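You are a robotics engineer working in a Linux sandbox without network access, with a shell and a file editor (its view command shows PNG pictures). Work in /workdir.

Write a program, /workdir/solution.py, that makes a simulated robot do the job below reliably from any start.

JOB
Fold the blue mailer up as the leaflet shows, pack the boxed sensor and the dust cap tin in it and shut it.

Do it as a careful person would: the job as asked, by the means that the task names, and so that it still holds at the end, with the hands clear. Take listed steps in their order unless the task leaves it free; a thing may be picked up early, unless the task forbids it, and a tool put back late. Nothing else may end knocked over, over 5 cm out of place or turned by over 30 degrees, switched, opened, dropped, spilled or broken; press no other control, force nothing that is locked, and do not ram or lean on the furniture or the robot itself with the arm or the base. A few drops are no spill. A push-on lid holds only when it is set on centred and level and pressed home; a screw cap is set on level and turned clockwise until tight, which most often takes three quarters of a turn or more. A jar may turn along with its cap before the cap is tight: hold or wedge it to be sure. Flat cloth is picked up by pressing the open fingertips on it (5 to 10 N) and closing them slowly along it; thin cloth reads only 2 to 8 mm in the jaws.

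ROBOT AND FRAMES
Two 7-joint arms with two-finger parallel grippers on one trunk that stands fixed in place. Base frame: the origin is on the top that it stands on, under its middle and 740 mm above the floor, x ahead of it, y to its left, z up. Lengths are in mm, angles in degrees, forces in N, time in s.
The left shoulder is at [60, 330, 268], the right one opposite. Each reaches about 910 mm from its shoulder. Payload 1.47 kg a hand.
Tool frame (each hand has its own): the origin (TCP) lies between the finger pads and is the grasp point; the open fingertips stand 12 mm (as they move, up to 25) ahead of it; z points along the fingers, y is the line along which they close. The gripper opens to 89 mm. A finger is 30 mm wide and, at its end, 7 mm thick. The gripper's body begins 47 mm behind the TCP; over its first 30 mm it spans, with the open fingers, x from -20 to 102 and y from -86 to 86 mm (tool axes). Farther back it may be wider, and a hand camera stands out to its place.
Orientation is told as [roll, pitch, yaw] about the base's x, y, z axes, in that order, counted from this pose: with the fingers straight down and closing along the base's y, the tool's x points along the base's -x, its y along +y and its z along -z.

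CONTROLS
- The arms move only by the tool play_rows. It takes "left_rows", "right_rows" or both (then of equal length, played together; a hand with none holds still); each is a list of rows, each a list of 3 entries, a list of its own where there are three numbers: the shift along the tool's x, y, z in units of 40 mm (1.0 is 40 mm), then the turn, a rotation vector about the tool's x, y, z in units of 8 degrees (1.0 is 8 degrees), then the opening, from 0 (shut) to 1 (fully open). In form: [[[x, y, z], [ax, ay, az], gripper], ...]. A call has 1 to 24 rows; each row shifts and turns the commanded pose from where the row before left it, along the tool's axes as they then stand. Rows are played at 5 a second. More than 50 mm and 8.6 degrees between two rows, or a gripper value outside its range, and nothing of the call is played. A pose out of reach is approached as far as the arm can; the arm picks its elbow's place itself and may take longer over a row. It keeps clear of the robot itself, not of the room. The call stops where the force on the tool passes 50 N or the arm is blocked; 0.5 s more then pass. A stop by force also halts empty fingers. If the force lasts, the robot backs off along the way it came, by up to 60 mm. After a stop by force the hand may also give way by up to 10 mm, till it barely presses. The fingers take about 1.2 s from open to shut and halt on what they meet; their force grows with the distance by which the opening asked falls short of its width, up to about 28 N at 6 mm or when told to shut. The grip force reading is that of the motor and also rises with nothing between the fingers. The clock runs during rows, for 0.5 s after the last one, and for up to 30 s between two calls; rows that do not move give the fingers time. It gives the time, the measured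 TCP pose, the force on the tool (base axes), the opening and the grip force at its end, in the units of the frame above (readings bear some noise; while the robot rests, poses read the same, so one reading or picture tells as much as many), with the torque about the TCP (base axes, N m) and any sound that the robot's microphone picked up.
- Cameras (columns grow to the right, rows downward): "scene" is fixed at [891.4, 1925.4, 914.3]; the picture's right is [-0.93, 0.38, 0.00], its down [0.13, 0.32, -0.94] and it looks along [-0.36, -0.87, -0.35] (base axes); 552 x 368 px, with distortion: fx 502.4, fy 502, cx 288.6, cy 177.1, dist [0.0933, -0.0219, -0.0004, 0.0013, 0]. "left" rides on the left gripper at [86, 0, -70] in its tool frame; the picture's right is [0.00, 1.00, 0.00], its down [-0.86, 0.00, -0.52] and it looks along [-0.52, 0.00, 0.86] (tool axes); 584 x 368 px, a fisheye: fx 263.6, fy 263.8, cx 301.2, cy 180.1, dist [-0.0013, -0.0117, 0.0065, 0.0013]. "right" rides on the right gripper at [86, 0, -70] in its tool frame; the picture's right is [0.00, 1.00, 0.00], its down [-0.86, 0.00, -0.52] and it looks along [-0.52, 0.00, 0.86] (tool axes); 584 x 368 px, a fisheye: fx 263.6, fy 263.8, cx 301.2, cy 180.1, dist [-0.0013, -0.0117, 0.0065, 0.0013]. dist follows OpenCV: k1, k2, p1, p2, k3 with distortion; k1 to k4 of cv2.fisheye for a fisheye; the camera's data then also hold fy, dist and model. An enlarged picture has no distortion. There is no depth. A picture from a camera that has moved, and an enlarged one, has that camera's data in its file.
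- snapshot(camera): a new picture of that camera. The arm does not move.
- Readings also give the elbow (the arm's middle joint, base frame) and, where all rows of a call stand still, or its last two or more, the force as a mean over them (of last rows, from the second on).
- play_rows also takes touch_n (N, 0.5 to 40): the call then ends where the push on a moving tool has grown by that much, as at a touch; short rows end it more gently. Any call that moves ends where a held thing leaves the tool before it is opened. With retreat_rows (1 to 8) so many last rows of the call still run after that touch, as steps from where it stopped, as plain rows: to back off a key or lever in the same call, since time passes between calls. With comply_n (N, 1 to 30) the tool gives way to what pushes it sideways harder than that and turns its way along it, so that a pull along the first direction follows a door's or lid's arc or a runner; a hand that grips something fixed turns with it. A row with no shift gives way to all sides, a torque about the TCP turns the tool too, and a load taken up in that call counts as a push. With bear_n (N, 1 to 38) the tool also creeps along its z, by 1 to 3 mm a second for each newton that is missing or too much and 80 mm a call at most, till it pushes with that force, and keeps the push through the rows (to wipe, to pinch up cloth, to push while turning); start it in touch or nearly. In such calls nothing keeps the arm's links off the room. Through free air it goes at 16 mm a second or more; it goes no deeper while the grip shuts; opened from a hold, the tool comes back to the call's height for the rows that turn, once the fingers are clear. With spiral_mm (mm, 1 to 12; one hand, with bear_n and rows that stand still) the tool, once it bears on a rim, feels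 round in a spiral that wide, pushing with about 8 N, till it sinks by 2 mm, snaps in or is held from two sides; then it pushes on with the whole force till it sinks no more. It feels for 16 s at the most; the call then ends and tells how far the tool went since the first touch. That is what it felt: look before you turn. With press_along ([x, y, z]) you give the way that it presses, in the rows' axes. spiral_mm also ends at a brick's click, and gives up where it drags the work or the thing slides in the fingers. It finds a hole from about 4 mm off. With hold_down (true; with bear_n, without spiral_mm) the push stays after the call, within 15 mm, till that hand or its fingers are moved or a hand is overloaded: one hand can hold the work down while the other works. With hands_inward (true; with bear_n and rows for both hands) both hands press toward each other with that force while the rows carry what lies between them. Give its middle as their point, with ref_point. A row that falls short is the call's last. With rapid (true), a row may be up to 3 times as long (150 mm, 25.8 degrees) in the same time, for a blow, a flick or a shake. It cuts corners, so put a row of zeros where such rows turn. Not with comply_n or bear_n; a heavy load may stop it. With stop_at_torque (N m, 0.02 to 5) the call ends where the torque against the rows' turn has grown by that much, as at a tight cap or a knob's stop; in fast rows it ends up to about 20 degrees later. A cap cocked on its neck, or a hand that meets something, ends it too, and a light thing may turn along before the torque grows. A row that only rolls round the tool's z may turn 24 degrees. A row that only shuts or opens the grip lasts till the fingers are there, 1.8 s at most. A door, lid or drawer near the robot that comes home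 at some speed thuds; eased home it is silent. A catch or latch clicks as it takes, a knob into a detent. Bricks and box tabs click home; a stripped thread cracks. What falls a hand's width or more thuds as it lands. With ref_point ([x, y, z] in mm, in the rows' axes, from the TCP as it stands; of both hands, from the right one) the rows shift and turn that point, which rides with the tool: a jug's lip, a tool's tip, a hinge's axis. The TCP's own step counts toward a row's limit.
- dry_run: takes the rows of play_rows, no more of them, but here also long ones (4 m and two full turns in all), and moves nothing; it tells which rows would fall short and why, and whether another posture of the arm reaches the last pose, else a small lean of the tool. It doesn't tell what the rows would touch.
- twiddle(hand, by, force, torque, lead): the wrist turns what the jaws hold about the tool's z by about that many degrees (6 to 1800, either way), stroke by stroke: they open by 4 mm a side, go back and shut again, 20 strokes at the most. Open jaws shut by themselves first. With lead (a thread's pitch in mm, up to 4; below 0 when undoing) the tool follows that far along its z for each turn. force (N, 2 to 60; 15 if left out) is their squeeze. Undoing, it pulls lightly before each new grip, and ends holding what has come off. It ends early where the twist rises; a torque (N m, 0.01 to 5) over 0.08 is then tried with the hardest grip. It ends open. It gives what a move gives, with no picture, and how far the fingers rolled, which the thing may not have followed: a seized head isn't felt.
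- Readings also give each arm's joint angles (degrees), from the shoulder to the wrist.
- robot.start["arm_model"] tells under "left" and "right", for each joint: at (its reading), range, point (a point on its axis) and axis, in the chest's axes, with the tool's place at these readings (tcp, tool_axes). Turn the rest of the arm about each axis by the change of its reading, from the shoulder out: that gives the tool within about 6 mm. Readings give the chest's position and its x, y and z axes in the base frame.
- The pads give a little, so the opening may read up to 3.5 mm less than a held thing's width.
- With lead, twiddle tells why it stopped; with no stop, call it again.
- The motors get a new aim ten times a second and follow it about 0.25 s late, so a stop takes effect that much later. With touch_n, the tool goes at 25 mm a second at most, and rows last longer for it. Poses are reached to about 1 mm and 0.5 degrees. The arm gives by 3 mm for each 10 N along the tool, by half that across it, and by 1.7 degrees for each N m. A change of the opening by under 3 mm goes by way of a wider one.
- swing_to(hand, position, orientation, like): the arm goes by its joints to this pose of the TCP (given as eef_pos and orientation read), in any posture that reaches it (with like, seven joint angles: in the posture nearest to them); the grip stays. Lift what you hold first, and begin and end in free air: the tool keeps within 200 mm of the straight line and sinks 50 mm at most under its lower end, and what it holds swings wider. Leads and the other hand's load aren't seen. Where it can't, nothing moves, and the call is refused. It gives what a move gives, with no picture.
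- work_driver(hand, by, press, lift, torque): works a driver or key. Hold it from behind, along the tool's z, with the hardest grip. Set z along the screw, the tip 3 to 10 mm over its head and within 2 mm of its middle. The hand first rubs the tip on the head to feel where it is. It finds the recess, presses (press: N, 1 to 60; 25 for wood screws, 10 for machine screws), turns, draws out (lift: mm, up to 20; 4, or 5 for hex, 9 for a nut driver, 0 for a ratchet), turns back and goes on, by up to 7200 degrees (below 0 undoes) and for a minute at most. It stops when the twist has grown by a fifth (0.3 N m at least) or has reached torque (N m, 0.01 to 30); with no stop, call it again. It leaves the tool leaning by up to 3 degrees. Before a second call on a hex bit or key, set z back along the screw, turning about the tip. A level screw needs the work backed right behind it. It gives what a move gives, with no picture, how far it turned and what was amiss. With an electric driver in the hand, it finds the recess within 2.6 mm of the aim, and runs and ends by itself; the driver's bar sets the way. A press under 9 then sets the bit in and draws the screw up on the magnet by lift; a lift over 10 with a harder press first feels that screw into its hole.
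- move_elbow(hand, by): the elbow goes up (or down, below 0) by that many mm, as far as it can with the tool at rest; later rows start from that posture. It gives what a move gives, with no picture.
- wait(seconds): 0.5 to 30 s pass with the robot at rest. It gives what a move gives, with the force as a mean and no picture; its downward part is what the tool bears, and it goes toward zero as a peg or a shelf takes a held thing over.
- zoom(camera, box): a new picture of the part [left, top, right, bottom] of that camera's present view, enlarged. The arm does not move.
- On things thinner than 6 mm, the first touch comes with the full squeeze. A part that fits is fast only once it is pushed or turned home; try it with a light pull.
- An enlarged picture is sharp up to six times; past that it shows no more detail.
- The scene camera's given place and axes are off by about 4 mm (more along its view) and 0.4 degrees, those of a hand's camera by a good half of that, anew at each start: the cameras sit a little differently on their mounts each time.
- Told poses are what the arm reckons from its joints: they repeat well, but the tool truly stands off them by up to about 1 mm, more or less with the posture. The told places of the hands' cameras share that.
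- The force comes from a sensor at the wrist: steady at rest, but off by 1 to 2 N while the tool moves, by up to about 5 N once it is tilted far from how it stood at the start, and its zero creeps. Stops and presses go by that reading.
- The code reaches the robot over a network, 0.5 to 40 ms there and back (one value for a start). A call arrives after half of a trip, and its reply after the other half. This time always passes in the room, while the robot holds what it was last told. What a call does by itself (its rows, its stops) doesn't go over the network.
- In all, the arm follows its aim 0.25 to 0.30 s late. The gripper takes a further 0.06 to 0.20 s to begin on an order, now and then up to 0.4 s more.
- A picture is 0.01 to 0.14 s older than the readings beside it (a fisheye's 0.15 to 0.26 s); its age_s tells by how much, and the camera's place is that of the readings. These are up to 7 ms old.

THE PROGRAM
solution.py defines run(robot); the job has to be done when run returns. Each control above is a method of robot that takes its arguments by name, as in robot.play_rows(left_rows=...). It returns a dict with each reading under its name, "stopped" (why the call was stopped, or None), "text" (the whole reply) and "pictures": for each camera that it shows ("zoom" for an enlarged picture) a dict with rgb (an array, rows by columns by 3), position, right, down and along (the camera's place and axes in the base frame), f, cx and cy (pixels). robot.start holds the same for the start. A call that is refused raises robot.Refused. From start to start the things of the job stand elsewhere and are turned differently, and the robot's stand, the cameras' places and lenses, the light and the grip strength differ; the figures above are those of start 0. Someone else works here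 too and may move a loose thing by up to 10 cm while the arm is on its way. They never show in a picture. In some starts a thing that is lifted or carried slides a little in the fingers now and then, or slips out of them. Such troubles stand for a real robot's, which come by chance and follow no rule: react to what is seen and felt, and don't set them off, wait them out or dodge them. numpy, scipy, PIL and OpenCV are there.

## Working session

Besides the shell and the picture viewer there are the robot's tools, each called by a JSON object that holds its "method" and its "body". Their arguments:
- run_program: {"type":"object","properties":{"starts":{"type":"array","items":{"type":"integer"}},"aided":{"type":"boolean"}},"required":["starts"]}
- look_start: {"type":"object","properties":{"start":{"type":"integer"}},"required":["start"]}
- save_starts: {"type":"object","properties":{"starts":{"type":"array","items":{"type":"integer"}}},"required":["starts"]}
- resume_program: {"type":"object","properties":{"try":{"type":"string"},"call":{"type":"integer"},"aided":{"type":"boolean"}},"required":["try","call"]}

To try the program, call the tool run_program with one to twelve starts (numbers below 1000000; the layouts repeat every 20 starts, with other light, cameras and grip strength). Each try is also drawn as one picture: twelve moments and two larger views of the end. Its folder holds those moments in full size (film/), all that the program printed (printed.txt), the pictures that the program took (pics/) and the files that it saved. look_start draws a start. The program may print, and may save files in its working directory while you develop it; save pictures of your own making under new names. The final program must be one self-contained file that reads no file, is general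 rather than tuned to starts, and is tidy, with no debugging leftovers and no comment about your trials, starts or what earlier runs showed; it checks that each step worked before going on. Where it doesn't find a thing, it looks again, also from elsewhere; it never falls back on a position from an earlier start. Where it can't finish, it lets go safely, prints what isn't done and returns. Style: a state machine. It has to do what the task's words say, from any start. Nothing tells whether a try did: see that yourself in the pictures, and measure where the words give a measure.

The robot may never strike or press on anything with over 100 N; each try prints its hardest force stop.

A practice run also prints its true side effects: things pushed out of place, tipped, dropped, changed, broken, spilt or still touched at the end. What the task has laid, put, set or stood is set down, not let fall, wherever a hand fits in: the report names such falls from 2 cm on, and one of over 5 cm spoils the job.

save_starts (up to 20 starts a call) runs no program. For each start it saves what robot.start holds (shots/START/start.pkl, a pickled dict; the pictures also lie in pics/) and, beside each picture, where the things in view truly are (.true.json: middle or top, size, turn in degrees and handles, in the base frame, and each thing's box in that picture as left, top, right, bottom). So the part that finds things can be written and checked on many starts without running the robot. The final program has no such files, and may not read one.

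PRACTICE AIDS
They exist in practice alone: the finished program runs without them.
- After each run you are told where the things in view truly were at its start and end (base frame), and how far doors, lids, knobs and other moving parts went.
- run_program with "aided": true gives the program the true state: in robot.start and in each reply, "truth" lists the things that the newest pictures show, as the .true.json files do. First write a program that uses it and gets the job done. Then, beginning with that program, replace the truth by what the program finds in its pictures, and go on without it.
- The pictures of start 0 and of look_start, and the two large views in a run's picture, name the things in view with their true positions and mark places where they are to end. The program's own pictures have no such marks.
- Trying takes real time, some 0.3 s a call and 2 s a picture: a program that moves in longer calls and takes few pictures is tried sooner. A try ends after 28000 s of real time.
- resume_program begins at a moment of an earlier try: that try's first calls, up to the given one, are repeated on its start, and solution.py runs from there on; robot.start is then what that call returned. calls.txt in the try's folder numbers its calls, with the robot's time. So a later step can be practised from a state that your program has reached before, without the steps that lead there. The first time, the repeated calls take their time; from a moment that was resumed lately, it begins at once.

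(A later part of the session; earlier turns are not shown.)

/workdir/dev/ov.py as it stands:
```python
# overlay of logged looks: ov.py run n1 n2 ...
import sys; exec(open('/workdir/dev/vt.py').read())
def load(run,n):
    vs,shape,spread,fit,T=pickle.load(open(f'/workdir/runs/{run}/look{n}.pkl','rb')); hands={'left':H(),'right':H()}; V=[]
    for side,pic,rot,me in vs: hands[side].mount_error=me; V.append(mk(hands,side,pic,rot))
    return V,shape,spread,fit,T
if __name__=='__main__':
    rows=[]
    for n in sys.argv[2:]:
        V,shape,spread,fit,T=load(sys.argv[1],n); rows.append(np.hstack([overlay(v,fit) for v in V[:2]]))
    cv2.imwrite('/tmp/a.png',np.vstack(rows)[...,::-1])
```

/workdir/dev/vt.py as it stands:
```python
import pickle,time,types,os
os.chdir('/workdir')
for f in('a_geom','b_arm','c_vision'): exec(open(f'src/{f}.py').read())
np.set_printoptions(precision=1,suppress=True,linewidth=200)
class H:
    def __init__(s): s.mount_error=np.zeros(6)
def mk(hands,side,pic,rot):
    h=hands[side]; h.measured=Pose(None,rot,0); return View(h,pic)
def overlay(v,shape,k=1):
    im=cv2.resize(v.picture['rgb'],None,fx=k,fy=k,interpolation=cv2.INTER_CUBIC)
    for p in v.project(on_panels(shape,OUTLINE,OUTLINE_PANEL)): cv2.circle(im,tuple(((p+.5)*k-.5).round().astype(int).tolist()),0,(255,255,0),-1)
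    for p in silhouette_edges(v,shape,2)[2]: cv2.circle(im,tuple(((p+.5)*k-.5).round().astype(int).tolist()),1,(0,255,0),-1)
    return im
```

```bash
cd /workdir; sed -n 140,166p runs/065_start21/calls.txt | tr '\n' ';'; echo; sed -n 133,168p runs/065_start23/calls.txt | tr '\n' ';'; echo; grep REACH runs/065_start23/log.txt | head -2 | cut -c150-400; sed -n 157,176p runs/065_start34/calls.txt | tr '\n' ';'; echo; grep -B3 -A3 "Could not" runs/065_start2[478]/log.txt | cut -c14-190; python3 dev/ov.py 065_start21 13 15
```

```text
140 204.8 s swing_to;141 207.0 s play_rows;142 209.5 s play_rows;143 210.8 s play_rows;144 212.4 s play_rows;145 214.1 s play_rows;146 216.3 s play_rows;147 217.6 s play_rows;148 219.0 s play_rows;149 220.1 s play_rows;150 221.2 s play_rows;151 222.4 s play_rows;152 223.6 s play_rows;153 224.7 s play_rows;154 225.8 s play_rows;155 231.2 s play_rows;156 232.7 s play_rows;157 234.5 s play_rows;158 235.2 s play_rows;159 236.2 s play_rows;160 241.8 s swing_to;161 242.7 s play_rows;162 244.1 s play_rows;163 245.6 s play_rows;164 247.2 s play_rows;165 248.3 s play_rows;166 249.3 s wait;
133 200.9 s swing_to;134 203.1 s play_rows;135 205.3 s play_rows;136 206.7 s play_rows;137 208.0 s play_rows;138 209.8 s play_rows;139 212.0 s play_rows;140 213.3 s play_rows;141 214.7 s play_rows;142 215.9 s play_rows;143 217.1 s play_rows;144 218.2 s play_rows;145 219.4 s play_rows;146 220.6 s play_rows;147 221.8 s play_rows;148 227.1 s play_rows;149 228.7 s play_rows;150 230.5 s play_rows;151 231.4 s play_rows;152 232.6 s play_rows;153 236.1 s play_rows;154 237.5 s play_rows;155 239.1 s play_rows;156 240.7 s play_rows;157 242.2 s play_rows;158 243.8 s play_rows;159 245.4 s play_rows;160 246.9 s play_rows;161 248.5 s play_rows;162 250.1 s play_rows;163 251.7 s play_rows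;164 252.8 s play_rows;165 254.2 s play_rows;166 255.4 s play_rows;167 256.8 s play_rows;168 258.0 s play_rows;
0 mm and 0.0 degrees)"] [array([ 59., -26.,  43., 174.,  20.,  29., 176.])] [array([74., 92., 40.])]
157 228.5 s swing_to;158 230.7 s play_rows;159 232.9 s play_rows;160 234.3 s play_rows;161 235.6 s play_rows;162 237.2 s play_rows;163 239.4 s play_rows;164 240.8 s play_rows;165 242.2 s play_rows;166 243.4 s play_rows;167 244.6 s play_rows;168 245.8 s play_rows;169 246.9 s play_rows;170 248.1 s play_rows;171 249.3 s play_rows;172 250.5 s play_rows;173 255.3 s play_rows;174 256.5 s play_rows;175 258.1 s play_rows;176 259.1 s play_rows;
t24/log.txt-== shut the lid call431 t701.3 real1449
t24/log.txt-  L45 t713 [269.  82. 119.] err[ 1.1  0.4 -1.4] ag0.87 o28151 d0.4 
t24/log.txt-    STOP 716.2 stopped in row 2 (right hand): the force on the tool passed its limit  shut
t24/log.txt:Could not shut the lid: the right hand was stopped: stopped in row 2 (right hand): the force on the tool passed its limit at 50 N (the readings are from after the st
t24/log.txt-== shut the lid call442 t719.5 real1468
t24/log.txt-  L46 t724 [269.  82. 118.] err[ 1.5  0.6 -1.6] ag0.85 o28006 d0.5 o+92
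t24/log.txt-  L47 t733 [269.  82. 120.] err[0.5 1.  0.5] ag0.84 o42390 d0.7 

t27/log.txt-  item boxed sensor [ 319. -157.   97.] share0.76 err[0.2 0.2] z10.0 tilt0 
t27/log.txt-    STOP 60.5 stopped in row 16 (right hand): the held thing left the tool; the comm clear_table
t27/log.txt-  item boxed sensor [ 322. -157.  161.] share0.74 err[ 0.5 -0.8] z10.0 tilt0 
t27/log.txt:Could not make room: the boxed sensor did not get to its place.
t27/log.txt-== make room call37 t66.0 real135
t27/log.txt-  item boxed sensor [ 321. -157.  161.] share0.77 err[-0.2 -0.8] z10.0 tilt0 
t27/log.txt-  item boxed sensor [ 298. -281.  180.] share0.76 err[ 1.5 -1.1] z10.0 tilt0 

t28/log.txt-  L31 t488 [262. -27.  70.] err[-1.   0.8 -0.5] tilt1 ag0.69 o102222 d0.3 fe+90/90
t28/log.txt-  L32 t488 [262. -27.  70.] err[-1.   0.8 -0.5] tilt1 ag0.58 o97928 d0.3 t+45 i+58
t28/log.txt-  L33 t488 [262. -26.  70.] err[-0.5  1.  -0.3] tilt1 ag0.55 o90089 d0.3 o+90 t+91 i+88
t28/log.txt:Could not lock the right wall: the side wall's tabs do not hold.
t28/log.txt-== lock the right wall call310 t497.7 real1070
t28/log.txt-  L34 t499 [262. -27.  70.] err[-0.4  0.9 -0.3] ag0.95 o78828 d0.3 o+-1 t+1 i+1
t28/log.txt-  L35 t510 [261. -27.  70.] err[-0.2  1.6 -0.1] ag0.89 o56295 d0.3 be+97
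```

View /tmp/a.png

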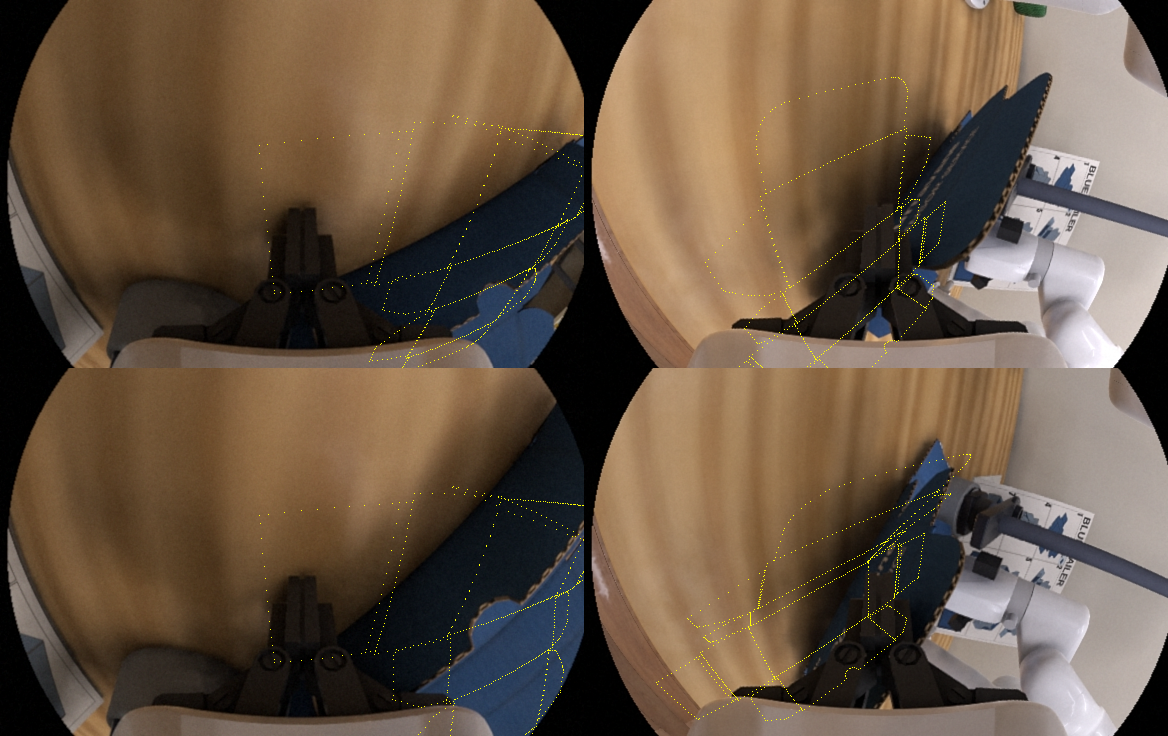

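```bash
cd /workdir; wc -l src/*; ls; ls dev | head -80
```

```text
  158 src/a_geom.py
  304 src/b_arm.py
  343 src/c_vision.py
  249 src/d_paths.py
  867 src/e_job.py
    6 src/mk.sh
   24 src/x1.py
  110 src/z_dev.py
 2061 total
__pycache__
dev
log.txt
pics
runs
shots
solution.py
src
start0
brief.sh
cam.py
core.py
e1.py
e10.py
e11.py
e12.py
e13.py
e14.py
e15.py
e16.py
e2.py
e3.py
e4.py
e5.py
e6.py
e7.py
e8.py
e9.py
fake.py
fake2.py
g1.py
g2.py
g3.py
geo.py
gripview.py
kin.py
kin0.py
ld.py
lib0.py
log.sh
mk.sh
ops.py
ortho_all.py
outline.py
ov.py
s1.py
s2.py
s3.py
scan.py
st10.py
st_back.py
st_items.py
st_lid.py
st_side.py
steps.py
sub.py
t.py
vt.py
ws.py
```

```bash
cd /workdir; sed -n 1,420p src/e_job.py
```

```text
# ---------------------------------------------------------------- the job

# Where the mailer is worked on, which hand holds its front wall there, and how.
Station = namedtuple("Station", "place holder grip")
WALL_STATION = Station(vec(275, 110, 185), "left", Grip(-40, -1))
SIDE_STATIONS = {-1: Station(vec(260, 30, 110), "left", Grip(55, 1)),
                 1: Station(vec(260, -30, 70), "right", Grip(-55, -1))}
LID_STATIONS = {1: Station(vec(270, -80, 60), "right", Grip(0, -1)),
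                -1: Station(vec(270, 80, 120), "left", Grip(0, 1))}
LIFT_PLACE = vec(260, 80, 100)
PARKING = {SENSOR.name: vec(295, -280), TIN.name: vec(290, -370)}
SENSOR_SPOT, TIN_SPOT = vec(-37, 0), vec(29, 1)
GOOD_SCORE, FAIR_SCORE = 15, 2
HOLD_FORCE, DRAG_FORCE = 27, 8
SIDE_CREASES = ("outer", "top", "inner")

Hold = namedtuple("Hold", "hand grip place")
# Where an item is carried: the tool's axes there, the way, how high it is lifted and where it lands.
Goal = namedtuple("Goal", "rot way lift floor")


def partner(item):
    return TIN if item is SENSOR else SENSOR


def suffix(side):
    return "+" if side > 0 else "-"


class Workbench:
    """Both hands, what they know of the things, and the skills that several steps share."""

    def __init__(self, robot):
        self.session = Session(robot)
        self.left, self.right = self.hands = Hand(self.session, "left"), Hand(self.session, "right")
        self.left.other, self.right.other = self.right, self.left
        self.mailer = self.table = self.bare = self.hold = None
        self.items = {}
        self.views = []
        self.front_rest = 50
        self.retry = 0

    # ---- moving

    @property
    def clear_height(self):
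        return 350 if self.mailer is None else max(130, self.mailer.outline()[:, 2].max() + 80)

    def is_holding(self, hand):
        return self.hold is not None and self.hold.hand is hand

    def stand_back(self, hand, path=()):
        """Takes the hand out to its side, clear of the path, where its camera overlooks the table."""
        for x, y in ((290, 480), (160, 630)):
            rest = Pose(vec(x, y * hand.sign, 340), upright((cos(20), sin(20) * hand.sign, 0)), FULL_GAP)
            if all(np.hypot(*(pose.tip - pose.rot[:, 2] * back - rest.tip)[:2]) > 260
                   for pose in path for back in (0, WRIST)):
                break
        if np.linalg.norm(hand.pose.tip - rest.tip) > 10:
            hand.travel([rest], self.clear_height)

    def go(self, hand, path):
        """Brings the hand to the start of the path; the other one makes room unless it holds."""
        if not self.is_holding(hand.other):
            self.stand_back(hand.other, path)
        hand.travel(path, self.clear_height)

    def approach(self, hand, path):
        """Like go, but a hand that is already near goes straight."""
        if np.linalg.norm(hand.pose.tip - path[0].tip) < 130:
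            hand.move(path[:1])
        else:
            self.go(hand, path)

    def withdraw(self):
        """Opens the hands a little and draws them back and up, wherever they are."""
        if self.hold:
            self.hold = None
            self.mailer.expect("front", self.front_rest, 15)
        for hand in self.hands:
            hand.take_readings()
            if hand.pose.tip[2] > self.clear_height - 10:
                continue
            away = unit((hand.pose.tip - hand.rot[:, 2] * 100 - to_base(self.mailer.place, (0, 30, 0))) * (1, 1, 0))
            try:
                hand.grip(min(FULL_GAP, hand.measured.gap + 16) if hand.measured.gap > 1.5 else 0)
                out = backed_off(hand.pose, 45)
                hand.move([out, shifted(out, away * 50 + UP * 40)])
            except Trouble:
                continue

    # ---- looking

    def snap(self, hands=None):
        self.session.wait(0.5)
        self.views = [View(hand, self.session.call("snapshot", camera=hand.side)["pictures"][hand.side])
                      for hand in hands or self.hands]
        return self.views

    def look(self, moved=8, tolerance=2.0):
        """Fits the mailer to both cameras' present views. False if they don't pin it down."""
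        views = self.snap()
        for spread in (moved, 30, 70):
            fit = fit_mailer(views, self.mailer.shape, np.r_[spread, spread, spread / 3, self.mailer.slack])
            if fit.agreement > 0.55:
                self.mailer.shape = fit.shape
                return fit.doubt[:2].max() < tolerance
        return False

    def decide(self, guesses, moved=8):
        """Takes, of several guesses at some creases' angles, the one that explains the views best."""
        views, fits = self.snap(), []
        for guess in guesses:
            self.mailer.expect_all(guess)
            fit = fit_mailer(views, self.mailer.shape, np.r_[moved, moved, moved / 3, self.mailer.slack])
            fits.append((fit.overlap, fit.shape, self.mailer.slack.copy()))
        _, self.mailer.shape, self.mailer.slack = max(fits, key=first)

    def viewpoints(self, hand, azimuths, distance):
        """Poses within reach from which the hand's camera sees the mailer, one for each azimuth."""
        middle = to_base(self.mailer.place, (0, 25, 0))
        for azimuth in azimuths:
            for aside in (0, 100, 200):
                pose = viewing(middle + vec(0, aside * hand.sign, 0), azimuth, distance)
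                if hands_gap([pose], [hand.other.pose]) > 60 and hand.plan([pose], hand.other.posture).score > 12:
                    yield pose
                    break

    def free_hand(self):
        if self.hold:
            return self.hold.hand.other
        return min(self.hands, key=lambda hand: np.hypot(*(hand.pose.tip - self.mailer.place)[:2]))

    def inspect(self, moved=8, hand=None):
        """Looks at the mailer from close above its front, or else from other sides."""
        hand, front = hand or self.free_hand(), self.mailer.place[2] - 90
        if not self.is_holding(hand.other):
            self.stand_back(hand.other)
        for pose in self.viewpoints(hand, front + vec(0, 45, -45, 90, -90), self.clear_height + 100):
            self.go(hand, [pose])
            if self.look(moved):
                return
        raise Trouble("the mailer is not seen as it should be")

    def locate(self, moved=8):
        if not self.look(moved, tolerance=0.6):
            self.inspect(moved)

    def expect_unmoved(self, within=25):
        before = self.mailer.place
        self.look(4)
        if np.linalg.norm(self.mailer.place - before) > within:
            raise Trouble("the mailer has been moved")

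    def overlooks(self):
        """Views of the whole table, each pair from another place."""
        for x, y in ((330, 260), (260, 170), (300, 420)):
            free = [hand for hand in self.hands if not self.is_holding(hand)]
            for hand in sorted(free, key=lambda hand: -hand.sign * hand.pose.tip[1], reverse=True):
                hand.travel([Pose(vec(x, y * hand.sign, 360), upright((1, 0, 0)), FULL_GAP)], 350)
            yield TableMap(self.snap())

    def spot_item(self, item, table):
        place, score = table.seek_item(item)
        if score > 0.45:
            self.items[item.name] = place
        return score > 0.45

    def seek_item(self, item):
        if not (self.spot_item(item, TableMap(self.views))
                or any(self.spot_item(item, table) for table in self.overlooks())):
            raise Trouble(f"the {item.name} is nowhere to be seen")

    def refine_item(self, item, view):
        """Measures the item in a close view. False if it is not about where it was thought."""
        guess = self.items[item.name]
        on_card = np.linalg.norm(self.mailer.outline()[:, :2] - guess[:2], axis=1).min() < 15 or self.is_inside(item)
        place, share = fit_item(view, item, guess, CARD if on_card else 0)
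        if share > 0.5:
            self.items[item.name] = place
        return share > 0.5

    def in_mailer(self, item):
        """The item's place in the mailer's frame."""
        place = self.items[item.name]
        return np.r_[to_local(self.mailer.place, (*place[:2], 0))[:2], place[2] - self.mailer.place[2]]

    def is_inside(self, item):
        return (abs(self.in_mailer(item)[:2]) < vec(65, 40)).all()

    def drag(self, goal):
        """One stroke of the open fingertips on the flat blank; it follows them most of the way."""
        start = self.mailer.place
        shift = unit(goal[:2] - start[:2]) * min(130, 1.3 * np.linalg.norm(goal[:2] - start[:2]))
        end = start + np.r_[shift, np.clip(wrap(goal[2] - start[2]), -20, 20)]
        best = (FAIR_SCORE, None, None)
        spots = ((0, 0), (0, -70), (110, 0), (-110, 0), (0, 130))
        for spot, lean, hand, azimuth in product(spots, (0, 15), self.hands, range(0, 360, 90)):
            press = Pose(vec(*spot, CARD + lean / 4), nodding((cos(azimuth), sin(azimuth), 0), lean), 60)
            path = placed(start, [at_height(press, 50), shifted(press, UP * 4)]) + placed(end, [press])
            best = max(best, (hand.plan(path).score, hand, path), key=first)
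            if best[0] > GOOD_SCORE:
                break
        _, hand, path = best
        if hand is None:
            raise Trouble("the blank is out of reach")
        self.go(hand, path)
        self.expect_unmoved()
        hand.move(path[1:2], rest=2)
        idle = hand.read("force")[2]
        stroke, done = subdivided(path[1:], 6, 2), 0
        with suppress(Trouble):
            for done, pose in enumerate(stroke, 1):
                hand.bear(DRAG_FORCE - (hand.read("force")[2] - idle))
                hand.move([at_height(pose, hand.pose.tip[2])], rest=2)
        hand.move([at_height(hand.pose, 20), at_height(hand.pose, 200)])
        self.mailer.shape[:3] = start + 0.75 * (end - start) * done / len(stroke)
        self.locate(30)

    # ---- holding the mailer by its front wall

    def pinch(self, hand, grip, places):
        """Pinches the front wall in a posture that can carry the mailer through the places."""
        for _ in range(3):
            path = self.mailer.path(pinch_path(grip, self.mailer["front"]))
            self.go(hand, [shifted(path[0], UP * 30)] + path + carry_path(places, grip))
            before = self.mailer.place
            self.look(4)
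            if np.linalg.norm(self.mailer.place - before) < 12:
                break
        path = self.mailer.path(pinch_path(grip, self.mailer["front"]))
        hand.move(path[:2])
        hand.move(path[2:3], rest=3)
        self.hold = Hold(hand, grip, self.mailer.place)
        if not 1.2 < hand.measured.gap < 6:
            raise Trouble("the front wall is not between the fingers")
        hand.move(path[3:])
        self.mailer.expect("front", 90, 2)

    def carry(self, places):
        """Slides the pinched mailer through the places. False if it did not keep up with the hand."""
        hand, grip, _ = self.hold
        hand.move(carry_path(places, grip), step=25, turn=5)
        self.hold = Hold(hand, grip, places[-1])
        self.move_hold([pinching(grip)])
        self.mailer.shape[:3] = places[-1]
        held = hand.measured.gap > 1.2
        if not held:
            self.mailer.expect("front", 75, 20)
        self.locate(3 if held else 70)
        return held and (abs(self.mailer.place - places[-1]) < vec(6, 6, 3)).all()

    def move_hold(self, path, **options):
        self.hold.hand.move(placed(self.hold.place, path), **options)

    def let_go(self):
        if self.hold:
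            hand, ahead = self.hold.hand, rot_z(self.hold.place[2]) @ FRONT
            hand.grip(24, rest=1)
            hand.move([shifted(hand.pose, UP * 38), shifted(hand.pose, UP * 48 + ahead * 50)])
            self.hold = None
            self.mailer.expect("front", self.front_rest, 4 + (90 - self.front_rest) / 3)

    def legs(self, station):
        """Carries toward the station, the better ones first: hand, grip, places, and whether it ends there."""
        start, holder = self.mailer.place, getattr(self, station.holder)
        short = wrap(station.place[2] - start[2])
        ways = [way_between(start, station.place, turn) for turn in (short, short - np.copysign(360, short))]
        for share, way in product((1, 0.75, 0.5, 0.25), ways):
            if share == 1:
                yield holder, station.grip, way, True
            if np.linalg.norm(way[-1] - start) > 20:
                for hand, x, camera in product((holder, holder.other), (-45, 45), (-1, 1)):
                    yield hand, Grip(x, camera), way[:max(1, int(len(way) * share))], False

    def next_leg(self, station):
        best = (FAIR_SCORE, None)
        for hand, grip, places, last in self.legs(station):
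            path = self.mailer.path(pinch_path(grip, self.mailer["front"])) + carry_path(places, grip)
            best = max(best, (hand.plan(path).score, (hand, grip, places, last)), key=first)
            if best[0] > 3 * FAIR_SCORE:
                break
        if best[1] is None:
            raise Trouble("neither hand can carry the mailer from where it is")
        return best[1]

    def bring_to(self, station):
        """Ends with the mailer held at the station. Gives the hand that is free to work."""
        holder = getattr(self, station.holder)
        if self.hold and self.hold[:2] == (holder, station.grip):
            return holder.other
        for _ in range(5):
            self.let_go()
            self.locate()
            hand, grip, places, last = self.next_leg(station)
            self.pinch(hand, grip, places)
            if self.carry(places) and last:
                return holder.other
        raise Trouble("the mailer does not get to its place")

    # ---- moving the items

    def pick_path(self, item, rot):
        place, low = self.items[item.name], 5.5 + 16 * np.hypot(*rot[:2, 2])
        return [Pose(vec(place[0], place[1], z), rot, gap) for z, gap in
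                ((110, 78), (32, 78), (low, 78), (low, item.width - 12))]

    def finger_room(self, item, pose):
        other = partner(item)
        rim = to_base(self.items[other.name], [(x, y, 0) for x, y in other.outline])
        pads = [at_height(pose, 0).tip + pose.rot[:, 1] * s * 46 + pose.rot[:, 0] * t * 12 for s in (1, -1) for t in (1, -1)]
        return min(distance_to_segment(np.array(pads), a, b).min() for a, b in zip(rim, np.roll(rim, 1, 0)))

    def transfer_path(self, item, turn, goal):
        """Picks the item, turns it by `turn` on the goal's way and sets it down."""
        pick = self.pick_path(item, rot_z(-turn) @ goal.rot)
        low, shut = pick[-1].tip[2], pick[-1].gap
        over = [Pose(vec(x, y, low + goal.lift), goal.rot, shut) for x, y in goal.way]
        down = at_height(over[-1], low + goal.floor - 0.3)
        return pick + [at_height(pick[-1], low + goal.lift)] + over + [down, opened(down, item.width + 6)]

    def plan_transfer(self, item, goals):
        """The hand, turn and goal that suit best. The fingers close across the item's width."""
        options = []
        for hand, goal in product(self.hands if self.retry == 2 else self.hands[::-1], goals):
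            along = heading(goal.rot) - self.items[item.name][2]
            for turn in sorted(wrap(along + np.arange(0, 360, 45 if item is TIN else 180)), key=abs):
                path = self.transfer_path(item, turn, goal)
                score = min(hand.plan(path).score, 3 * (self.finger_room(item, path[2]) - 3))
                options.append((score, hand, turn, goal))
                if score > (FAIR_SCORE if self.retry else GOOD_SCORE):
                    return options[-1]
        return max(options, key=first)

    def pick(self, item, goals):
        """Lifts the item. Gives the hand that has it, and its path from there to one of the goals."""
        for _ in range(4):
            score, hand, turn, goal = self.plan_transfer(item, goals)
            if score < 0:
                raise Trouble(f"the {item.name} is out of reach")
            self.go(hand, self.transfer_path(item, turn, goal))
            before = self.items[item.name]
            if not self.refine_item(item, self.snap([hand])[0]):
                self.seek_item(item)
                continue
            change = self.items[item.name] - before
            if np.linalg.norm(change) > 25:
                continue
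            path = self.transfer_path(item, turn - change[2], goal)
            hand.move(path[:2])
            if hand.move(path[2:3], step=5, touch_n=12) and hand.measured.tip[2] > path[2].tip[2] + 7:
                hand.move(path[:1])
                continue
            hand.move(path[3:4], rest=2)
            hand.move(path[4:5], step=25)
            if self.has_item(hand, item):
                return hand, path[4:]
            hand.move(path[:1])
        raise Trouble(f"the {item.name} could not be picked up")

    def carried(self, item, start, end):
        """The item's place after the hand has carried it from one pose to another."""
        return np.r_[end.tip[:2], self.items[item.name][2] + heading(end.rot) - heading(start.rot)]

    def has_item(self, hand, item):
        return abs(hand.measured.gap - item.width) < 6

    def set_down(self, hand, item, above, down, free):
        """False if the item was lost on the way."""
        if not self.has_item(hand, item):
            return False
        hand.move([above, shifted(down, UP * 12)], step=25)
        hand.move([down], step=5, touch_n=8)
        held = self.has_item(hand, item)
        hand.move([at_height(free, hand.pose.tip[2])], rest=2)
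        hand.move([at_height(free, 110)])
        return held


class Job(Workbench):
    """The steps of the job. Each one checks its own result and raises Trouble if it is not right."""

    def survey(self):
        for table in self.overlooks():
            place, score = table.seek_blank()
            if score > 0.4:
                break
        else:
            raise Trouble("the blank is nowhere to be seen")
        self.table, self.mailer, views = table, Mailer(place), list(table.views)
        for hand in (self.right, self.left):
            self.stand_back(hand.other)
            for azimuths in ((-70, -40, -100), (70, 40, 100)):
                for pose in islice(self.viewpoints(hand, azimuths, 380), 1):
                    self.go(hand, [pose])
                    views += self.snap([hand])
        fit = fit_mailer(views, self.mailer.shape, np.r_[10, 10, 5, self.mailer.slack], self.hands)
        if fit.agreement < 0.8:
            raise Trouble("the views of the blank disagree")
        self.mailer.shape = fit.shape
        self.views = views
        self.bare = table.bare()
        for item in (SENSOR, TIN):
            self.seek_item(item)
            self.bare |= np.linalg.norm(table.cells - self.items[item.name][:2], axis=-1) < item.width + 5

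    def parking_spot(self, item):
        """The bare place on the table, beside the work and within reach, that suits the item best."""
        cells, foot = self.table.cells, self.right.arm.foot[:2]
        inland = cv2.distanceTransform(self.bare.astype(np.uint8), cv2.DIST_L2, 3) * TableMap.CELL > 32
        aside = (cells[..., 1] < -278) & (np.linalg.norm(cells - foot, axis=-1) > 190)
        apart = np.linalg.norm(cells - self.items[partner(item).name][:2], axis=-1) > 78
        spots = cells[inland & aside & apart]
        if not len(spots):
            raise Trouble(f"there is no room to set the {item.name} aside")
        return spots[np.argmin(np.linalg.norm(spots - PARKING[item.name], axis=1))]

    def clear_table(self):
        """Sets the sensor and the tin aside, so that the blank has room."""
        def from_partners_spot(item):
```

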